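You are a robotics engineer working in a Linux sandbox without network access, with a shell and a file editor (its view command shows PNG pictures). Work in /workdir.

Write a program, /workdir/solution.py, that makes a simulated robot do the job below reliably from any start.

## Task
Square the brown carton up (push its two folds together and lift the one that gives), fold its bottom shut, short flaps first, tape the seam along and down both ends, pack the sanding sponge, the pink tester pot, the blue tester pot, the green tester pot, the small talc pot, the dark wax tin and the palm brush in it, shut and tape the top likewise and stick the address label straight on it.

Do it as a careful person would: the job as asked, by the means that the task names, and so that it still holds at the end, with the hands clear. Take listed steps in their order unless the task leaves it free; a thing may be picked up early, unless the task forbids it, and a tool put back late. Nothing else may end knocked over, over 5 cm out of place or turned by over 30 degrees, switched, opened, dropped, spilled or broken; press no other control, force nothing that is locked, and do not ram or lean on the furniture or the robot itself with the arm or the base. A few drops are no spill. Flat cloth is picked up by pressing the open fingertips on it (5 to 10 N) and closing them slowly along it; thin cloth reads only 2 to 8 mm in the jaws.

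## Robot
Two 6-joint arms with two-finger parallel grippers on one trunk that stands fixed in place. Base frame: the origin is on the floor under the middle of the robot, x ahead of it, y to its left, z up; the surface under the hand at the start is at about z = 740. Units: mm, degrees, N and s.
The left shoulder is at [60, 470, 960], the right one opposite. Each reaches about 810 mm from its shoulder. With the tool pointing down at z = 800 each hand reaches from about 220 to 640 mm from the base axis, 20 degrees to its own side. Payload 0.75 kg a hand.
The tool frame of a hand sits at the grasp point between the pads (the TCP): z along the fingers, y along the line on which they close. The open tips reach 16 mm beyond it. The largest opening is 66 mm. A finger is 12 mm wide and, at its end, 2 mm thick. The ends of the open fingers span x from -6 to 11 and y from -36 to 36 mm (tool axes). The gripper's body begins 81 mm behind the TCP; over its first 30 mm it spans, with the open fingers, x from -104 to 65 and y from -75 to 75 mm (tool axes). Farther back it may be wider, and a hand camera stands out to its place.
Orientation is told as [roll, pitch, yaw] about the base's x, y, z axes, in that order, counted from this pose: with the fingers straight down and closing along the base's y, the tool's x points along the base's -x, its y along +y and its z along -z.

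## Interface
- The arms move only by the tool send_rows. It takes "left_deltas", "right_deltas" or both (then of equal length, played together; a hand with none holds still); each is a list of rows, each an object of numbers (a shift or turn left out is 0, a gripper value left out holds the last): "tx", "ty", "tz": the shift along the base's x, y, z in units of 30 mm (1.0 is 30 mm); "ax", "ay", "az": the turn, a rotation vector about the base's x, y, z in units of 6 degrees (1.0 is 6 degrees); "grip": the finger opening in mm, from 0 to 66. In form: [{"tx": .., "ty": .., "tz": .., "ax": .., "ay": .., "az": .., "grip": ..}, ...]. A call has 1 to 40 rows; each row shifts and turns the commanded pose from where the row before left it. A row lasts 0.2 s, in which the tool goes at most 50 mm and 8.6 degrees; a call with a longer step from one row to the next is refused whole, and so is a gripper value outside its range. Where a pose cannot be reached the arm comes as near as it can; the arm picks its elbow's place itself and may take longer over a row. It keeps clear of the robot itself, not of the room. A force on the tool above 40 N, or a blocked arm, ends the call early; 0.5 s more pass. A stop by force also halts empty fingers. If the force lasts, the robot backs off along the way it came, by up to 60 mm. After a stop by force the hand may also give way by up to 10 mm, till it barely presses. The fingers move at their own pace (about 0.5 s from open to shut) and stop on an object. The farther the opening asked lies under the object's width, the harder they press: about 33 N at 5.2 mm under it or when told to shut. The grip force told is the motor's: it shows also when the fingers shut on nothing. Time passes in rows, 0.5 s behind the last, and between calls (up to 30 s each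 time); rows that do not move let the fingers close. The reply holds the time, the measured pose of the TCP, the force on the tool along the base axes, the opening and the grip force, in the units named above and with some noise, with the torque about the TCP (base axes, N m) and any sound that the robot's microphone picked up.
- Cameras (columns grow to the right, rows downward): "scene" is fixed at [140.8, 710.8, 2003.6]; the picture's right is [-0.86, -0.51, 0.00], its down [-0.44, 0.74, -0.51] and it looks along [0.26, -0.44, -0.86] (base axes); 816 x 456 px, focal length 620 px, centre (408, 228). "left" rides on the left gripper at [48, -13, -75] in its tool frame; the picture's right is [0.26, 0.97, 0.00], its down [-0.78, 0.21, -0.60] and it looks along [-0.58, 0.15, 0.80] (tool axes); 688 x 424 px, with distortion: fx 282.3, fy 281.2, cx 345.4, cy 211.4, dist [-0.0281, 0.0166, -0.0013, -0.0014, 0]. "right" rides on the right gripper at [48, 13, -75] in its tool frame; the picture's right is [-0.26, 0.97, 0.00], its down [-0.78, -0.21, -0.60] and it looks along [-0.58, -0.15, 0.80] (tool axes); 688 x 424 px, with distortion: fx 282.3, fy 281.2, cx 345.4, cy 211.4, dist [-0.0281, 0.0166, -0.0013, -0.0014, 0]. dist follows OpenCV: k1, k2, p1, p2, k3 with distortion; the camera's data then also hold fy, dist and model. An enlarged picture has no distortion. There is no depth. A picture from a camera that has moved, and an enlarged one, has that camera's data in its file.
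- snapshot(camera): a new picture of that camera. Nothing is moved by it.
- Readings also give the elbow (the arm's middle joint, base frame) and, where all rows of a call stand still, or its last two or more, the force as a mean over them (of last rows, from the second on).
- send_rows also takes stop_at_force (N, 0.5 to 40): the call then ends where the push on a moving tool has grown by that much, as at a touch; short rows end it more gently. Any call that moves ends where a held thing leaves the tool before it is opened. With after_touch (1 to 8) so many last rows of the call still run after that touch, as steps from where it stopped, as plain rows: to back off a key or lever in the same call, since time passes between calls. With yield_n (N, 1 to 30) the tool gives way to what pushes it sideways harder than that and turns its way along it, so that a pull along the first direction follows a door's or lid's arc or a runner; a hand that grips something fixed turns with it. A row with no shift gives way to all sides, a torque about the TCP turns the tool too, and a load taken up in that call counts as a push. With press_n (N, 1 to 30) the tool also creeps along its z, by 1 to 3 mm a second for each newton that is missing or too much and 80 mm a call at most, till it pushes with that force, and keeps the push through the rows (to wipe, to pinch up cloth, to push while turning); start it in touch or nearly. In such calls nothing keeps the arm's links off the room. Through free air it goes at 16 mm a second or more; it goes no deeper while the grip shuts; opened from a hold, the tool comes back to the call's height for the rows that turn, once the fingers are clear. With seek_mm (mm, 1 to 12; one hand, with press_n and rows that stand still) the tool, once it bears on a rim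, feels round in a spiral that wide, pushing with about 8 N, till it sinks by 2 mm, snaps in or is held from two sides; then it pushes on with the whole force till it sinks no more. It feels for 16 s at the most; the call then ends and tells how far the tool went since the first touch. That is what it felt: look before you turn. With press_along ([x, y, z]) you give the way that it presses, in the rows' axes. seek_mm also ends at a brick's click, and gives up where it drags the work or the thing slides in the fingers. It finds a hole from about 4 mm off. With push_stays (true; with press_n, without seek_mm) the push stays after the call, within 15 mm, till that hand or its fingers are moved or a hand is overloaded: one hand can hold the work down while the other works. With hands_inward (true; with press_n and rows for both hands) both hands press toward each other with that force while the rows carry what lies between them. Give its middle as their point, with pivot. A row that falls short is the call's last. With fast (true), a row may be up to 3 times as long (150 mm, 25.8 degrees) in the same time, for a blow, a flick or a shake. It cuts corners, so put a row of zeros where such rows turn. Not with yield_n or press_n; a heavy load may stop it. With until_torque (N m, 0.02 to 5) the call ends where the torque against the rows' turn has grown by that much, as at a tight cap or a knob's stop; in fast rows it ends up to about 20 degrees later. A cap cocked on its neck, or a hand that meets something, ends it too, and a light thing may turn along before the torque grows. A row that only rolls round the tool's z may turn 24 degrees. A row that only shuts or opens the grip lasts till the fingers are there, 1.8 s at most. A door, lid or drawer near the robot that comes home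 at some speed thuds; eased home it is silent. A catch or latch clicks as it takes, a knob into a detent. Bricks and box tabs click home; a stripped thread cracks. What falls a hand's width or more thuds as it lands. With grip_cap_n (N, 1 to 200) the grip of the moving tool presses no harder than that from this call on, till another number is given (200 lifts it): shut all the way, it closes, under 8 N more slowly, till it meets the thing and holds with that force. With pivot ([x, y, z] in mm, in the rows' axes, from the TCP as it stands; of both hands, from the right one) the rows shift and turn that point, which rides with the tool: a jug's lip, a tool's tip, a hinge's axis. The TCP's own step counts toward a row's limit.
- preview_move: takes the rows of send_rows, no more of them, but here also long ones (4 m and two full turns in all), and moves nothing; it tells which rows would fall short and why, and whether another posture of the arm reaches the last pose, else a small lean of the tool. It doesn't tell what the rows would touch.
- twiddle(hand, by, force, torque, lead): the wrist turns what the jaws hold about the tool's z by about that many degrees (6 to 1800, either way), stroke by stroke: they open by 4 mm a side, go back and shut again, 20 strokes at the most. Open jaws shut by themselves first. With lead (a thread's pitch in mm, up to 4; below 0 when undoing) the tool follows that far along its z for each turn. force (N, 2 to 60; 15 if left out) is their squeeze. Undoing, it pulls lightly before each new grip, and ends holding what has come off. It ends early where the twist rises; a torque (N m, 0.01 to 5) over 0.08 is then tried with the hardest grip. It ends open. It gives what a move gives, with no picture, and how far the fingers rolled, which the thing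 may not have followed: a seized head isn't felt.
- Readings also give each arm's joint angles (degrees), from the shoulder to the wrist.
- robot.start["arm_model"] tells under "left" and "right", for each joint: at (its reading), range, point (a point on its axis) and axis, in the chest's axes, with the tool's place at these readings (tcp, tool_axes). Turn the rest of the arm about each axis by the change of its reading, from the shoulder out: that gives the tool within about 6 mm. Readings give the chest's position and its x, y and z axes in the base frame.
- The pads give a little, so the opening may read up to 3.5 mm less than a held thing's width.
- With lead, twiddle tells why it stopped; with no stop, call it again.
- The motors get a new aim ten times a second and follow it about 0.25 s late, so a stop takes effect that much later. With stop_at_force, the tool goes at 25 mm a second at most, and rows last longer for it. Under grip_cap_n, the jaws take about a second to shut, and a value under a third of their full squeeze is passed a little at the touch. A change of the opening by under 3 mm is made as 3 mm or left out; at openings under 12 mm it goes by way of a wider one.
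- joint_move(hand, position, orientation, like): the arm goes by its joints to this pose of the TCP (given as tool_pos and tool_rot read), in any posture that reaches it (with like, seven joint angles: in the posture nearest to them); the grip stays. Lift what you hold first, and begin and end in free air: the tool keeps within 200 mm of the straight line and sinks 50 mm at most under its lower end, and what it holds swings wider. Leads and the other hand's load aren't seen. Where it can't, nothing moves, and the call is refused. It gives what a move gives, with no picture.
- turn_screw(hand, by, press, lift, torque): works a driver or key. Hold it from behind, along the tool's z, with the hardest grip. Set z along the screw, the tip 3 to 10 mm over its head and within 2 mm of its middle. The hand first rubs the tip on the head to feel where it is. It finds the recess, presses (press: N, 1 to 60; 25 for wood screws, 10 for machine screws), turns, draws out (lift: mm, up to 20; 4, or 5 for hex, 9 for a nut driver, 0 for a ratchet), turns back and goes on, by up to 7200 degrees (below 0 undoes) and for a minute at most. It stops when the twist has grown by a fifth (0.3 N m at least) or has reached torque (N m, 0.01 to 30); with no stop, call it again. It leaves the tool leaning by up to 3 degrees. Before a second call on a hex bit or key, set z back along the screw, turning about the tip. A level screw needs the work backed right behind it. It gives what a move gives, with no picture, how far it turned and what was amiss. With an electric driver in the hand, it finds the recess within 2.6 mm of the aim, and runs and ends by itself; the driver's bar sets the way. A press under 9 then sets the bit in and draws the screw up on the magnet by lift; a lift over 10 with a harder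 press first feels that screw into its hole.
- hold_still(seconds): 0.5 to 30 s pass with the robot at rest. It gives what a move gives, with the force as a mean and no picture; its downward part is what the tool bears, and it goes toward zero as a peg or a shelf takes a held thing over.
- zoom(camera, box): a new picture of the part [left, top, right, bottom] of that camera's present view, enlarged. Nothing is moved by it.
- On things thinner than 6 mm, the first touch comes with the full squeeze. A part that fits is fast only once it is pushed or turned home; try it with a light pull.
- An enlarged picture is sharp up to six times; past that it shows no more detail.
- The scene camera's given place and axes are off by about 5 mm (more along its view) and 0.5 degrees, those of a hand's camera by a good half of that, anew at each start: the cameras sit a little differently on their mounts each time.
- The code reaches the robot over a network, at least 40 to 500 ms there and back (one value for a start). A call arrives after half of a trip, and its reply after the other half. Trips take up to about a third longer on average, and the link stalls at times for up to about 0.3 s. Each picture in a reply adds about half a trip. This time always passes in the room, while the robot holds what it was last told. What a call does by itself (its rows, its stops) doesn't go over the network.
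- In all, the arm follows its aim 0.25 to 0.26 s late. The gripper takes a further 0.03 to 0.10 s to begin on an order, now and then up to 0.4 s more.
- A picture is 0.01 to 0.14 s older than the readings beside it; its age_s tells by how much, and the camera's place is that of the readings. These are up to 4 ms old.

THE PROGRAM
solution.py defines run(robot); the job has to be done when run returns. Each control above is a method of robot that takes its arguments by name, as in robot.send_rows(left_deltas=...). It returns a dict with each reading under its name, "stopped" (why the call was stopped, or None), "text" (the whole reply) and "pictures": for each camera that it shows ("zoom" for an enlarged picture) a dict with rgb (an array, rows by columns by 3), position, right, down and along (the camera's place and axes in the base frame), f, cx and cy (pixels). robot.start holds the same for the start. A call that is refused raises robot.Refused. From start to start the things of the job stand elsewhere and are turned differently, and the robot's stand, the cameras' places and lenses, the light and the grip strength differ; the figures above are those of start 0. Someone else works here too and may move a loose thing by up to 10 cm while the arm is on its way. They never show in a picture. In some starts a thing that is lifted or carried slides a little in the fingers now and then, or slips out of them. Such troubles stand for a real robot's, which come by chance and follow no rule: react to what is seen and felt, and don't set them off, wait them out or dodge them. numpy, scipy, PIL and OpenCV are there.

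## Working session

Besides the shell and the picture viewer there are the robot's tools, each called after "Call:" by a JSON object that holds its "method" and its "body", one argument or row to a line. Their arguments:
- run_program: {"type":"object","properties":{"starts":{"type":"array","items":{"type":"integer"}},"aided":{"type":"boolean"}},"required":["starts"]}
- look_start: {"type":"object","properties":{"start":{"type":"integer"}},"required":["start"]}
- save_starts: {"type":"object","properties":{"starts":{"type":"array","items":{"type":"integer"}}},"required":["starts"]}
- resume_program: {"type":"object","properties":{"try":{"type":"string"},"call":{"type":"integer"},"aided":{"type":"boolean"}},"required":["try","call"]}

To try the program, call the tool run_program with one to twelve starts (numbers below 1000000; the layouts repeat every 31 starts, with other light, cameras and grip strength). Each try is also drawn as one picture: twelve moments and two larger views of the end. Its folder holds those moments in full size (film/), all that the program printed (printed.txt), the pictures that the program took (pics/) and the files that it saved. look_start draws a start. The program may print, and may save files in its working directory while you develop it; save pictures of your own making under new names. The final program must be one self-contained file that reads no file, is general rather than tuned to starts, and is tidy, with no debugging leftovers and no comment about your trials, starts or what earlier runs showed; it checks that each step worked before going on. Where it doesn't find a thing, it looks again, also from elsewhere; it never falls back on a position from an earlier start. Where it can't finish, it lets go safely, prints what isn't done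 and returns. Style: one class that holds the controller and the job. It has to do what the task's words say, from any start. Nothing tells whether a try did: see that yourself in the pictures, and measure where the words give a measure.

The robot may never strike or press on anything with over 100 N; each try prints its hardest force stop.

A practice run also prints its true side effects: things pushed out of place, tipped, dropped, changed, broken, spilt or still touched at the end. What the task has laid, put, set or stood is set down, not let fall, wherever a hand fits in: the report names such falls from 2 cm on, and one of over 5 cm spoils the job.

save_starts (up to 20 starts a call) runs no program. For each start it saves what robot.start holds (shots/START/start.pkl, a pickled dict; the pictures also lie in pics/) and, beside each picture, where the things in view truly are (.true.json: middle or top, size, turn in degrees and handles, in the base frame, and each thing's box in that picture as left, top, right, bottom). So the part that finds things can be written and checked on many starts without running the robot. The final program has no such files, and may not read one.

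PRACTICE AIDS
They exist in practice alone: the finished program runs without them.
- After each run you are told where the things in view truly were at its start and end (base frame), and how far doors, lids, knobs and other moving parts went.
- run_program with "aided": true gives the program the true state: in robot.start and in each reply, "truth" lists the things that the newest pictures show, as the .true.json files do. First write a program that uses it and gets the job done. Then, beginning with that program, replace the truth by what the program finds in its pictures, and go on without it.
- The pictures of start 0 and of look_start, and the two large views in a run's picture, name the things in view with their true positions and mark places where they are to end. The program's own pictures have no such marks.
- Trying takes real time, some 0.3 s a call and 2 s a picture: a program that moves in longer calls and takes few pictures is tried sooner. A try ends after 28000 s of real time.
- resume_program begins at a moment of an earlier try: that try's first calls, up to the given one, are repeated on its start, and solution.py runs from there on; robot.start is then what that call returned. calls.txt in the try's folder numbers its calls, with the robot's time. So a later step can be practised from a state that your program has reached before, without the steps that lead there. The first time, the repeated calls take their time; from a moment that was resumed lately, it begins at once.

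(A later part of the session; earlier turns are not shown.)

```bash
cd /workdir && cat dev/lg.sh; for s in 0 4 6 11; do echo "## $s"; grep -v "sc 0\.\|sc 1\." runs/082_start$s/log.txt | cut -c1-210 | head -40; done
```

```text
#!/bin/bash
# lg.sh run start [from-step]
awk -v s="=== ${3:-0} " 'index($0,s){p=1} p' runs/$1_start$2/log.txt | grep -v '~ heard: rip' | grep -E '^ *[0-9]+ ' | sed -e 's/the commanded pose is now.*\[/[/; s/<run_path>.Mishap://; s/(the readings are.*//; s/\.\]/]/g; s/\. / /g; s/  */ /g; s/\[ /[/g' | cut -c1-190
## 0
   0 === 0 find the things: call 0 real 0 cpu 0
   0 rough Carton(rim=array([423.3, -50. , 740. ]), yaw=-110.0, skew=2.0, folds=array([0., 0., 0., 0.]))
  80 cal [467.1 -46.3 -83.9] off [-8.9 -2.1] L [ 1.4  0.4 -0.  -3.   0.1  2.8] R [ 2.  -0.   0.6 -5.7  0.  -1.6] 405241401434232444334
  80 === 1 square the carton up: call 36 real 100 cpu 9
  93  approach v1 [468. -47.] -84 sk 2  sh 0.36 | [467. -46. 747.] yaw -84 N+ tilt 0 th 2 
 101  . dragged l [448. 108. 750.] err [ 8. -7. -9.] F [ 8. -6.  9.] gap 0.0 r [ 459. -189.  755.] err [19. -5. -4.] F [12.  1.  8.] gap 0.0
 107  find v2 [449. -38.] -88 sk 2  sh 0.42 | [448. -38. 748.] yaw -88 N+ tilt 0 th 2 
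 107 --- push: call 50
 112  approach v3 [449. -39.] -88 sk 2  sh 0.45 | [448. -38. 747.] yaw -88 N+ tilt 0 th 2 
 122  . touch l [417. 173. 743.] err [5. 3. 3.] F [-6. 13. 15.] gap 0.0 r [ 428. -248.  744.] err [ 3. -2.  4.] F [ -9. -14.  14.] gap 0.0
 126  . 22 l [418. 172. 744.] err [6. 2. 4.] F [-4. 25. 10.] gap 0.0 r [ 430. -247.  772.] err [ 5. -4.  2.] F [  2. -23.  -5.] gap 0.0
 126  >> 10 p31 [453. -39. 760.] yaw -88 N+ tilt 4 th 2 
 128  . 20 l [420. 169. 745.] err [ 8. -1.  5.] F [-5. 26. 18.] gap 0.0 r [ 430. -243.  799.] err [ 5. -7.  1.] F [ -0. -24.  -0.] gap 0.0
 136  >> 50 p32 [457. -37. 807.] yaw -91 N+ tilt 17 th 2 
 148  >> over p33 [453. -33. 747.] yaw -91 N+ tilt 0 th 2 
 160  find v4 [453. -33.] -91 sk 2  sh 0.51 | [453. -33. 747.] yaw -91 N+ tilt 0 th 2 
 160  >> trouble p37 [453. -33. 747.] yaw -91 N+ tilt 0 th 2 
 160 !! LET GO <run_path>.Mishap: the carton has not stayed square ['square_up']
 168  find v5 [453. -33.] -91 sk 2  sh 0.44 | [453. -33. 747.] yaw -91 N+ tilt 0 th 2 
 168 --- push: call 82
 173  approach v6 [453. -34.] -91 sk 2  sh 0.49 | [453. -33. 747.] yaw -91 N+ tilt 0 th 2 
 182  . touch l [431. 178. 744.] err [4. 2. 4.] F [-9. 15. 13.] gap 0.0 r [ 422. -241.  744.] err [ 3. -1.  4.] F [ -9. -14.  17.] gap 0.0
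 186  . 22 l [421. 145. 752.] err [ -6. -31.  12.] F [-2.  9.  8.] gap 0.0 r [ 414. -216.  773.] err [-5. 21.  4.] F [  0. -11.  -8.] gap 0.0
 186  >> 10 p44 [449. -10. 760.] yaw -92 N+ tilt 4 th 2 
 189  . 20 l [421. 144. 754.] err [ -6. -32.  14.] F [-3.  8. 13.] gap 0.0 r [ 412. -213.  799.] err [-7. 17.  1.] F [ 0. -9. -8.] gap 0.0
 196  >> 50 p45 [458. -27. 747.] yaw -94 N+ tilt 0 th 2 
 208  >> over p46 [457. -27. 747.] yaw -94 N+ tilt 0 th 2 
 220  find v7 [458. -25.] -94 sk 2  sh 0.47 | [457. -26. 747.] yaw -94 N+ tilt 0 th 2 
 220  >> trouble p50 [457. -26. 747.] yaw -94 N+ tilt 0 th 2 
 220 !! LET GO <run_path>.Mishap: the carton has not stayed square ['square_up']
 228  find v8 [458. -26.] -94 sk 2  sh 0.51 | [457. -26. 747.] yaw -94 N+ tilt 0 th 2 
 232  approach v9 [458. -27.] -94 sk 1  sh 0.35 | [457. -26. 748.] yaw -94 N+ tilt 0 th 2 
 239  . dragged l [454. 122. 749.] err [ 14.   6. -10.] F [ 4.  3. 12.] gap 0.0 r [ 447. -180.  755.] err [ 7.  4. -4.] F [ 4.  1. 10.] gap 0.0
 245  find v10 [444. -34.] -91 sk 2  sh 0.47 | [444. -34. 748.] yaw -91 N+ tilt 0 th 2 
 245 --- push: call 127
 250  approach v11 [444. -35.] -91 sk 2  sh 0.51 | [444. -34. 747.] yaw -91 N+ tilt 0 th 2 
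 258  . touch l [419. 177. 744.] err [1. 2. 4.] F [-10.  13.  16.] gap 0.0 r [ 411. -242.  743.] err [ 1. -1.  3.] F [ -9. -13.  14.] gap 0.0
 262  . 22 l [411. 147. 752.] err [ -7. -28.  12.] F [-0. 10. 10.] gap 0.0 r [ 403. -221.  773.] err [-7. 17.  4.] F [ -0. -10.  -7.] gap 0.0
 262  >> 10 p63 [440. -15. 761.] yaw -92 N+ tilt 4 th 2 
 265  . 20 l [411. 146. 754.] err [ -7. -29.  14.] F [-5. 12. 14.] gap 0.0 r [ 402. -217.  800.] err [-8. 13.  1.] F [  1. -10.  -8.] gap 0.0
## 4
   0 === 0 find the things: call 0 real 0 cpu 0
   0 rough Carton(rim=array([356.7, -50. , 740. ]), yaw=-80.0, skew=2.0, folds=array([0., 0., 0., 0.]))
  89 cal [359.  -44.1 -75. ] off [-8.1  2.1] L [ 1.1  0.1  0.3 -3.5  1.4  0.7] R [ 2.1  0.   0.2 -3.2 -0.8 -3.2] 424030403344236365435
 105 === 1 square the carton up: call 43 real 128 cpu 10
 125  . blue tester pot l [539. 154. 870.] err [ 0. -0. -5.] F [ 2. -1. -6.] gap 42.6
 125 relocate blue tester pot [538.6 153.5 784. ] [379.1 356.5 784. ] 38.93
 151  . dark wax tin l [351. 256. 857.] err [1. 0. 0.] F [-1.  0. -6.] gap 51.3
 151 relocate dark wax tin [350.6 255.5 766. ] [319.1 248.5 766. ] 38.96
 167  approach v1 [360. -44.] -75 sk 1  sh 0.37 | [359. -44. 748.] yaw -75 N+ tilt 0 th 2 
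 177  . dragged l [401. 118. 749.] err [  1.  -3. -10.] F [-8.  5.  7.] gap 0.0 r [ 405. -181.  754.] err [ 5. -1. -5.] F [-7. -6.  6.] gap 0.0
 183  find v2 [398. -34.] -87 sk 2  sh 0.60 | [398. -34. 748.] yaw -87 N+ tilt 0 th 2 
 183 --- push: call 84
 189  approach v3 [399. -33.] -87 sk 2  sh 0.53 | [398. -34. 747.] yaw -87 N+ tilt 0 th 2 
 199  . touch l [359. 176. 740.] err [2. 3. 0.] F [-4. 12. 13.] gap 0.0 r [ 381. -244.  742.] err [ 1. -2.  2.] F [-10. -14.  14.] gap 0.0
 203  . 22 l [360. 175. 740.] err [3. 2. 0.] F [-8. 26.  5.] gap 0.0 r [ 383. -241.  772.] err [ 3. -2.  3.] F [ -1. -24.  -4.] gap 0.0
 203  >> 10 p37 [401. -34. 762.] yaw -86 N+ tilt 0 th 12 
 206  . 20 l [361. 175. 740.] err [4. 2. 0.] F [-3. 20.  4.] gap 0.0 r [ 382. -232.  802.] err [ 3. -1.  4.] F [ -2. -20.  -1.] gap 0.0
 214  >> 50 p38 [392. -45. 809.] yaw -85 N+ tilt 0 th 50 
 226  >> over p39 [396. -53. 914.] yaw -84 U- tilt 44 th 135 
 239  find v4 [392. -52.] -83 sk 88  sh 0.58 | [392. -53. 829.] yaw -83 N+ tilt 0 th 87 
 239 === 2 stand it bottom up: call 107 real 295 cpu 12
 239 tilt 52 -13.61
 246  approach v5 [394. -52.] -83 sk 88  sh 0.44 | [392. -53. 829.] yaw -83 N+ tilt 0 th 87 
 255  . pinched l [276.  57. 832.] err [-1.  1. -2.] F [-2.  1.  5.] gap 2.4 r [ 309. -184.  834.] err [ 2.  2. -0.] F [-2. -2.  3.] gap 2.5
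 255   !! limit right [ 32.2  53.   30.2  49.6 128.2  43.2] ['persist', 'persist', 'stand', 'move']
 261   !! limit right [ 32.2  53.   30.2  49.6 128.2  43.2] ['persist', 'persist', 'stand', 'settle']
 261   !! short right row 1 (row 1: joint 5 at its end (1 is at the shoulder); short by 8.0 mm and 3.0 degrees) ['persist', 'persist', 'stand', 'settle']
 262  >> trouble p46 [372.  22. 888.] yaw -89 V- tilt 1 th 88 lb-15 rb-17
 262 !! LET GO <run_path>.Blocked: an arm cannot get there ['stand', 'settle', 'follow']
 266   !! limit left [ 26.   58.1  17.   53.8 138.2  48.8] ['let_go', 'let_go', '<lambda>', 'move']
 266   !! limit right [ 29.   58.2  17.   53.1 133.4  51.2] ['let_go', 'let_go', '<lambda>', 'move']
 268   !! limit left [ 26.   56.5  17.   55.3 139.2  50.9] ['let_go', '<lambda>', 'shift', 'move']
 268   !! limit right [ 29.   56.   17.   54.9 134.7  53.7] ['let_go', '<lambda>', 'shift', 'move']
 269   !! limit left [ 24.7  53.2  22.4  54.8 135.5  46.7] ['find_carton', 'tour', 'swing', 'glide']
 269   !! limit right [ 27.7  51.4  23.9  53.6 130.5  49.5] ['find_carton', 'tour', 'swing', 'glide']
 273  find v6 [372.   2.] -93 sk 79  sh 0.24 | [379.  19. 881.] yaw -89 V- tilt 0 th 87 rb-6
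 280  find v7 [433.   1.] -93 sk 79  sh 0.15 | [369.  20. 882.] yaw -89 V- tilt 0 th 87 lb-5 rb-6
 293  find v8 [407.   4.] 1 sk 92  sh 0.13 | [372.  19. 882.] yaw -89 V- tilt 0 th 87 lb-4
 293  >> trouble p62 [372.  19. 882.] yaw -89 V- tilt 0 th 87 lb-4
 293 !! LET GO <run_path>.Mishap: the carton is not to be seen ['find_carton']
## 6
   0 === 0 find the things: call 0 real 0 cpu 0
   0 rough Carton(rim=array([ 306.7, -100. ,  740. ]), yaw=-70.0, skew=2.0, folds=array([0., 0., 0., 0.]))
  92 cal [316.2 -92.2 -67.5] off [-3.9 -0.3] L [ 0.3 -0.2  0.3 -2.   1.  -0.7] R [ 1.9 -0.2  0.7 -4.2 -1.8  0.4] 343033403202520354322
  92 === 1 square the carton up: call 38 real 116 cpu 9
 133  . palm brush l [460. 155. 873.] err [ 0.  2. -1.] F [ 1. -1. -6.] gap 0.4
 141  >> trouble p30 no box
 141 !! LET GO <run_path>.Mishap: the palm brush is not in the hand ['square_up', 'relocate', 'pick', 'check_held']
 151  find v1 [316. -91.] -68 sk 2  sh 0.48 | [317. -92. 747.] yaw -68 N+ tilt 0 th 2 
 167  . palm brush l [469. 140. 874.] err [ 1. -1. -0.] F [ 1. -2. -6.] gap 32.9
 167 relocate palm brush [468.4 141.1 783. ] [331.  232.1 783. ] 37.97
 182  approach v2 [314. -91.] -67 sk 2  sh 0.24 | [316. -92. 747.] yaw -68 N+ tilt 0 th 2 
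 193  . dragged l [394.  94. 752.] err [ 3. -5. -7.] F [-9.  5.  9.] gap 0.0 r [ 396. -198.  755.] err [ 4.  3. -4.] F [-7. -5. 10.] gap 0.0
 200  find v3 [391. -56.] -89 sk 2  sh 0.44 | [392. -57. 747.] yaw -89 N+ tilt 0 th 2 
 200 --- push: call 98
 206  approach v4 [393. -55.] -89 sk 1  sh 0.41 | [392. -57. 747.] yaw -89 N+ tilt 0 th 2 
 216  . touch l [362. 160. 742.] err [3. 7. 2.] F [-13.  21.  21.] gap 0.0 r [ 366. -266.  744.] err [ 3. -3.  4.] F [-10. -18.  24.] gap 0.0
 220  . 22 l [364. 158. 742.] err [4. 5. 2.] F [-5. 30. 13.] gap 0.0 r [ 369. -264.  771.] err [ 6. -4.  2.] F [ -1. -26.  -4.] gap 0.0
 220  >> 10 p44 [396. -56. 761.] yaw -89 N+ tilt 0 th 11 
 223  . 20 l [365. 158. 741.] err [6. 5. 1.] F [-8. 28. 10.] gap 0.0 r [ 370. -256.  802.] err [ 7. -3.  4.] F [ -1. -24.   0.] gap 0.0
 223   !! stopped stopped in row 6 (left hand): the force on the tool passed its limit at 40 N (the readings are from after the stop); the commanded pose is now the mea
 246  >> 50 p45 [393. -70. 819.] yaw -88 N+ tilt 2 th 58 
 258  >> over p46 [398. -79. 916.] yaw -89 U- tilt 43 th 135 
 270  find v5 [386. -80.] -86 sk 88  sh 0.30 | [385. -80. 829.] yaw -86 N+ tilt 0 th 90 
 270 === 2 stand it bottom up: call 125 real 338 cpu 13
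 270 tilt 52 -14.57
 280  approach v6 [385. -80.] -86 sk 89  sh 0.26 | [385. -80. 829.] yaw -86 N+ tilt 0 th 90 
 289  . pinched l [278.  35. 835.] err [1. 1. 1.] F [-2.  7.  3.] gap 2.4 r [ 296. -210.  834.] err [ 3. -1. -0.] F [ 2.  3. -0.] gap 2.5
 289   !! limit right [ 32.2  53.   30.2  49.6 128.2  43.2] ['persist', 'persist', 'stand', 'move']
 295   !! limit right [ 32.2  53.   30.2  49.6 128.2  43.2] ['persist', 'persist', 'stand', 'settle']
 295   !! short right row 1 (row 1: joint 5 at its end (1 is at the shoulder); short by 8.0 mm and 4.0 degrees) ['persist', 'persist', 'stand', 'settle']
 296  >> trouble p53 [373.  20. 884.] yaw -89 V- tilt 0 th 88 lb-13 rb-14
 296 !! LET GO <run_path>.Blocked: an arm cannot get there ['stand', 'settle', 'follow']
 300   !! limit left [ 25.9  57.9  17.   54.2 138.8  50.1] ['let_go', 'let_go', '<lambda>', 'move']
 300   !! limit right [ 28.5  58.7  17.   53.9 132.7  51.2] ['let_go', 'let_go', '<lambda>', 'move']
 301   !! limit left [ 25.9  56.5  17.   55.6 139.6  51.8] ['let_go', '<lambda>', 'shift', 'move']
 301   !! limit right [ 28.5  56.2  17.   55.8 134.1  53.9] ['let_go', '<lambda>', 'shift', 'move']
 303   !! limit left [ 28.1  52.6  22.3  52.  134.1  48. ] ['find_carton', 'tour', 'swing', 'glide']
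 303   !! limit right [ 25.3  53.4  24.   55.6 130.9  49.6] ['find_carton', 'tour', 'swing', 'glide']
 306  find v7 [433.  23.] -89 sk 92  sh 0.12 | [379.  17. 881.] yaw -88 V- tilt 0 th 86 rb-4
 314  find v8 [492. 145.] -44 sk 82  sh 0.02 | [427. 119. 909.] yaw -47 V- tilt 22 th 60 fb14 lb-26 rb-4
## 11
   0 === 0 find the things: call 0 real 0 cpu 0
   0 rough Carton(rim=array([423.3, -50. , 740. ]), yaw=-80.0, skew=2.0, folds=array([0., 0., 0., 0.]))
  84 cal [418.7 -60.7 -82.7] off [-4.  -3.7] L [ 2.   0.1  0.1 -4.  -0.6  3.5] R [-1.2 -0.5  0.5  2.   1.4  0.6] 323452325545142353435
  84 === 1 square the carton up: call 36 real 101 cpu 9
 113   !! limit left [ 23.   69.   17.    9.6  91.1 -72.6] ['relocate', 'pick', 'swing', 'glide']
 118   !! limit left [ 23.2  70.1  17.    9.5  89.9 -72.6] ['square_up', 'relocate', 'pick', 'move']
 120   !! limit left [ 23.6  73.6  17.    9.5  86.4 -72.8] ['square_up', 'relocate', 'pick', 'move']
 121   !! limit left [ 23.6  73.6  17.    9.5  86.4 -72.8] ['square_up', 'relocate', 'pick', 'settle']
 122   !! limit left [ 23.6  73.6  17.    9.5  86.4 -72.8] ['square_up', 'relocate', 'pick', 'settle']
 122   !! short left  row 1 (row 1: joint 2 at its end (1 is at the shoulder); short by 7.0 mm and 0.0 degrees) ['square_up', 'relocate', 'pick', 'settle']
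 124  >> trouble p27 [419. -61. 748.] yaw -82 N+ tilt 0 th 2 
 124 !! LET GO <run_path>.Blocked: an arm cannot get there ['square_up', 'relocate', 'pick', 'settle', 'follow']
 126   !! limit left [ 22.9  68.7  17.    9.6  91.3 -72.7] ['let_go', 'let_go', '<lambda>', 'move']
 128   !! limit left [ 22.9  66.4  17.    9.6  93.5 -72.3] ['let_go', '<lambda>', 'shift', 'move']
 135  find v1 [419. -61.] -83 sk 2  sh 0.56 | [419. -61. 747.] yaw -82 N+ tilt 0 th 2 
 135   !! limit left [ 23.   69.   17.    9.6  91.1 -72.6] ['relocate', 'pick', 'swing', 'glide']
 142   !! limit left [ 23.2  70.1  17.    9.5  89.9 -72.6] ['square_up', 'relocate', 'pick', 'move']
 144   !! limit left [ 23.4  73.6  17.    9.6  86.4 -72.9] ['square_up', 'relocate', 'pick', 'move']
 146   !! limit left [ 23.4  73.6  17.    9.6  86.4 -72.9] ['square_up', 'relocate', 'pick', 'settle']
 147   !! limit left [ 23.4  73.6  17.    9.6  86.4 -72.9] ['square_up', 'relocate', 'pick', 'settle']
 147   !! short left  row 1 (row 1: joint 2 at its end (1 is at the shoulder); short by 8.0 mm and 1.0 degrees) ['square_up', 'relocate', 'pick', 'settle']
 148  >> trouble p32 [419. -61. 747.] yaw -82 N+ tilt 0 th 2 
 148 !! LET GO <run_path>.Blocked: an arm cannot get there ['square_up', 'relocate', 'pick', 'settle', 'follow']
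 150   !! limit left [ 23.3  70.4  22.8   9.7  84.5 -73.6] ['let_go', 'let_go', '<lambda>', 'move']
 152   !! limit left [ 22.7  67.8  17.    9.7  92.9 -72.8] ['let_go', '<lambda>', 'shift', 'move']
 160  find v2 [419. -61.] -83 sk 2  sh 0.60 | [419. -61. 747.] yaw -82 N+ tilt 0 th 2 
 160   !! limit left [ 22.8  69.   17.    9.6  91.1 -72.8] ['relocate', 'pick', 'swing', 'glide']
 167   !! limit left [ 23.   70.1  17.    9.6  89.9 -72.7] ['square_up', 'relocate', 'pick', 'move']
 168   !! limit left [ 23.4  73.6  17.    9.6  86.4 -72.9] ['square_up', 'relocate', 'pick', 'move']
 170   !! limit left [ 23.4  73.6  17.    9.6  86.4 -72.9] ['square_up', 'relocate', 'pick', 'settle']
 171   !! limit left [ 23.4  76.   17.    9.6  84.1 -73.3] ['square_up', 'relocate', 'pick', 'move']
 173   !! limit left [ 23.4  76.   17.    9.6  84.1 -73.3] ['square_up', 'relocate', 'pick', 'settle']
 173   !! short left  row 1 (row 1: joint 2 at its end (1 is at the shoulder); short by 25.0 mm and 4.0 degrees) ['square_up', 'relocate', 'pick', 'settle']
 174  >> trouble p37 [419. -61. 748.] yaw -82 N+ tilt 0 th 2 
 174 !! LET GO <run_path>.Blocked: an arm cannot get there ['square_up', 'relocate', 'pick', 'settle', 'follow']
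 178   !! limit left [ 22.8  65.5  17.    9.7  92.2 -73.1] ['let_go', '<lambda>', 'shift', 'move']
 186 END real 208.81
```

```bash
cd /workdir && ls runs/080_start0 | head -30; diff <(sed -n '/def push_folds/,/def square_up/p' runs/080_start0/solution.py | head -70) <(sed -n '/def push_folds/,/def square_up/p' src/p_fold.py); echo; dev/lg.sh 082 19 2 | head -60
```

```text
cal.pkl
calls.txt
film
film.png
log.txt
pics
printed.txt
solution.py
state_1.pkl
state_10.pkl
state_11.pkl
state_12.pkl
state_13.pkl
state_1p.pkl
state_2.pkl
state_3.pkl
state_4.pkl
state_4g.pkl
state_5.pkl
state_6.pkl
state_7.pkl
state_8.pkl
state_9.pkl
trace.txt
v001_approach.pkl
v002_find.pkl
v003_approach.pkl
v004_find.pkl
v005_approach.pkl
v006_find.pkl
18c18
<         self.move(beside(rim, yaw, 1), step=4)
---
>         self.move(beside(rim, yaw, 3.5), step=4)
26c26,27
<         self.move(push(0, start, lift=-2), push(6, start, lift=-2), step=3, rest=2)
---
>         touching = {hand: shifted(pose[:2], 3 * EZ) for hand, pose in push(0, start).items()}
>         self.move(touching, push(6, start, lift=-2), step=3, rest=2)
61,70d61
<     def push_folds(s): s.dev_log('--- push: call',s.calls); s.dev_mark(f'{s.number}p'); super().push_folds()
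<     def persist(s,step):
<         if s.reading['time_s']>s.CAP: return False
<         return super().persist(step)
<     def take_gun(s): s.dev_log('--- gun: call',s.calls); s.dev_mark(f'{s.number}g'); super().take_gun()
<     def let_go(s): s.dev_log('!! LET GO',traceback.format_exc().strip().split('\n')[-1][:150],[f.name for f in traceback.extract_tb(__import__('sys').exc_info()[2])][1:]); super().let_go(); s.fails+=1; assert s.fails<s.MAXFAIL,'too many troubles'
<     def dev_log(s,*a): print('%4.0f'%s.reading['time_s'],*[round(k,2) if isinstance(k,float) else k for k in a],file=LOG,flush=True)
<     def note(s,r): s.fresh={t['name']:t for t in r.get('truth',[])}; s.truth.update(s.fresh); s.recent=(getattr(s,'recent',[])+[s.fresh])[-3:]
<     def trace(s,r,a):
<         who=[f for f in traceback.extract_stack()[:-2] if f.name not in('send','follow','move','glide','persist','work','run','shift')][-2:]

 290 === 2 stand it bottom up: call 141 real 347 cpu 13
 290 tilt 52 -18.4
 296 approach v7 [388 35] -83 sk 84 sh 0.31 | [389 33 829] yaw -84 N+ tilt 0 th 86 
 307 pinched l [272 141 834] err [-0 -1 -1] F [-2 3 2] gap 2.3 r [304 -100 834] err [3 1 -0] F [-2 -6 1] gap 2.7
 307 !! limit right [32.2 53 30.2 49.6 128.2 43.2] ['persist', 'persist', 'stand', 'move']
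 313 !! limit right [32.2 53 30.2 49.6 128.2 43.2] ['persist', 'persist', 'stand', 'settle']
 314 !! limit right [32.2 53 30.2 49.6 128.2 43.2] ['persist', 'persist', 'stand', 'settle']
 314 !! short right row 1 (row 1: joint 5 at its end (1 is at the shoulder); short by 3.0 mm and 1.0 degrees) ['persist', 'persist', 'stand', 'settle']
 315 !! limit right [31.9 52.7 32.2 48.9 127.1 42 ] ['persist', 'persist', 'stand', 'move']
 326 find v8 [371 10] -88 sk 79 [-6 -8 2 22] sh 0.39 | [372 11 881] yaw -88 V- tilt 0 th 79 bb25 lb-6 rb-8
 326 === 3 crease the bottom's short flaps: call 161 real 390 cpu 14
 332 approach v9 [371 10] -88 sk 80 [-5 -6 2 28] sh 0.30 | [372 11 881] yaw -88 V- tilt 0 th 79 bb25 lb-6 rb-8
 339 pinched l [367 133 982] err [1 -1 -1] F [0 -0 4] gap 2.3 r [378 -114 980] err [2 1 -3] F [0 2 5] gap 2.7
 365 find v10 [393 33] -102 sk 98 [-3 1 -1 27] sh 0.36 | [395 35 881] yaw -102 V- tilt 0 th 99 bb25 lb-4
 365 === 4 shut and tape the bottom: call 180 real 427 cpu 15
 371 approach v11 [393 33] -102 sk 99 [-3 4 -2 29] sh 0.32 | [395 35 881] yaw -102 V- tilt 0 th 99 bb25 lb-4
 377 !! stopped stopped in row 28 (left hand): the force on the tool passed its limit at 40 N 
 413 tucked l [431 127 912] err [19 4 34] F [-3 9 22] gap 40.2 r [399 -67 907] err [24 -11 29] F [2 -10 7] gap 39.4
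 413 >> in p65 [363 21 881] yaw -160 V- tilt 0 th 135 bb20 lb-13
 418 ~ heard: thud
 424 find v12 [374 60] -106 sk 100 [90 17 -8 13] sh 0.14 | [384 24 881] yaw 173 V- tilt 0 th 92 bb19 lb-3
 431 find v13 [374 31] -148 sk 102 [2 90 -5 15] sh 0.09 | [385 24 881] yaw 173 V- tilt 0 th 92 bb19 lb-3
 444 find v14 [383 26] -7 sk 92 [90 -3 19 3] sh 0.33 | [384 24 881] yaw 173 V- tilt 0 th 92 bb19
 444 >> trouble p81 [384 24 881] yaw 173 V- tilt 0 th 92 bb19
 444 !! LET GO a short flap has sprung up again ['seal', 'tuck_short_flaps']
 457 find v15 [385 25] -7 sk 92 [-1 -2 17 3] sh 0.40 | [384 24 881] yaw 173 V- tilt 0 th 92 bb19 lb-3
 457 !! limit right [36.6 55.6 17 31 129.9 59 ] ['tuck_short_flaps', 'approach', 'swing', 'glide']
 457 !! short right row 33 (row 33: joint 5 at its end (1 is at the shoulder); short by 16.0 mm and 1.0 degrees) ['tuck_short_flaps', 'approach', 'swing', 'glide']
 469 approach v16 [386 25] -7 sk 91 [-2 -2 18 3] sh 0.51 | [384 24 881] yaw 173 V- tilt 0 th 92 bb19 lb-3
 469 !! limit right [36.6 55.9 17 30.9 129.6 58.8] ['persist', 'seal', 'tuck_short_flaps', 'move']
 475 !! limit right [38 60.2 17 29.7 125.3 57.5] ['persist', 'seal', 'tuck_short_flaps', 'settle']
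 476 !! limit right [38 60.2 17 29.7 125.3 57.5] ['persist', 'seal', 'tuck_short_flaps', 'settle']
 477 !! limit right [38.1 60.2 17 29.8 125.2 57.6] ['persist', 'seal', 'tuck_short_flaps', 'move']
 477 !! stopped stopped in row 37 (right hand): the force on the tool passed its limit at 46 N 
 485 !! limit right [44.8 62.8 17 23 115.6 58.9] ['persist', 'seal', 'tuck_short_flaps', 'move']
 485 !! stopped stopped in row 10 (right hand): the force on the tool passed its limit at 42 N 
 488 >> trouble p88 [434 56 881] yaw 170 V- tilt 0 th 96 bb28 bt-8
 488 !! LET GO stopped in row 10 (right hand): the force on the tool passed its limit at 42 N 
 490 !! limit right [43.1 58.6 17 23.3 115.5 57.5] ['let_go', 'let_go', '<lambda>', 'move']
 492 !! limit right [41.8 53.9 17 24 120.3 58.4] ['let_go', '<lambda>', 'shift', 'move']
 502 find v17 [432 64] -9 sk 96 [1 -2 26 1] sh 0.41 | [434 65 881] yaw 171 V- tilt 0 th 96 bb25
 502 !! limit right [36.2 56.8 17 31.2 128 60.1] ['tuck_short_flaps', 'approach', 'swing', 'glide']
 512 approach v18 [434 64] -9 sk 96 [1 -1 25 2] sh 0.41 | [434 65 881] yaw 171 V- tilt 0 th 96 bb25
 512 !! limit right [36.2 57.1 17 31.1 127.7 59.9] ['persist', 'seal', 'tuck_short_flaps', 'move']
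 519 !! limit right [37.6 61.2 17 30 123.5 58.7] ['persist', 'seal', 'tuck_short_flaps', 'settle']
 520 !! limit right [37.6 61.2 17 30 123.5 58.7] ['persist', 'seal', 'tuck_short_flaps', 'settle']
 521 !! limit right [37.7 61.2 17 30.1 123.5 58.8] ['persist', 'seal', 'tuck_short_flaps', 'move']
 559 tucked l [341 77 878] err [-1 -1 -0] F [-2 2 2] gap 40.2 r [456 -30 846] err [1 -4 -13] F [0 1 0] gap 40.2
 559 >> in p95 [473 124 891] yaw 152 V- tilt 9 th 127 bt-5 lt10
 559 !! limit right [48.2 65 17 0.6 98.4 57.4] ['persist', 'seal', 'tuck_short_flaps', 'move']
 576 find v19 [439 46] -2 sk 96 [30 90 26 -3] sh 0.25 | [438 51 881] yaw 178 V- tilt 0 th 95 bb23 lb-10
 585 find v20 [439 49] 1 sk 94 [90 -7 25 -3] sh 0.21 | [438 51 881] yaw 178 V- tilt 0 th 95 bb23 bt-5
 600 find v21 [437 54] -2 sk 96 [90 -11 23 3] sh 0.27 | [438 52 881] yaw 178 V- tilt 0 th 95 ft-3 bb23
 600 >> trouble p111 [438 52 881] yaw 178 V- tilt 0 th 95 ft-3 bb23
 600 !! LET GO a short flap has sprung up again ['seal', 'tuck_short_flaps']
 617 END real 692.06
```

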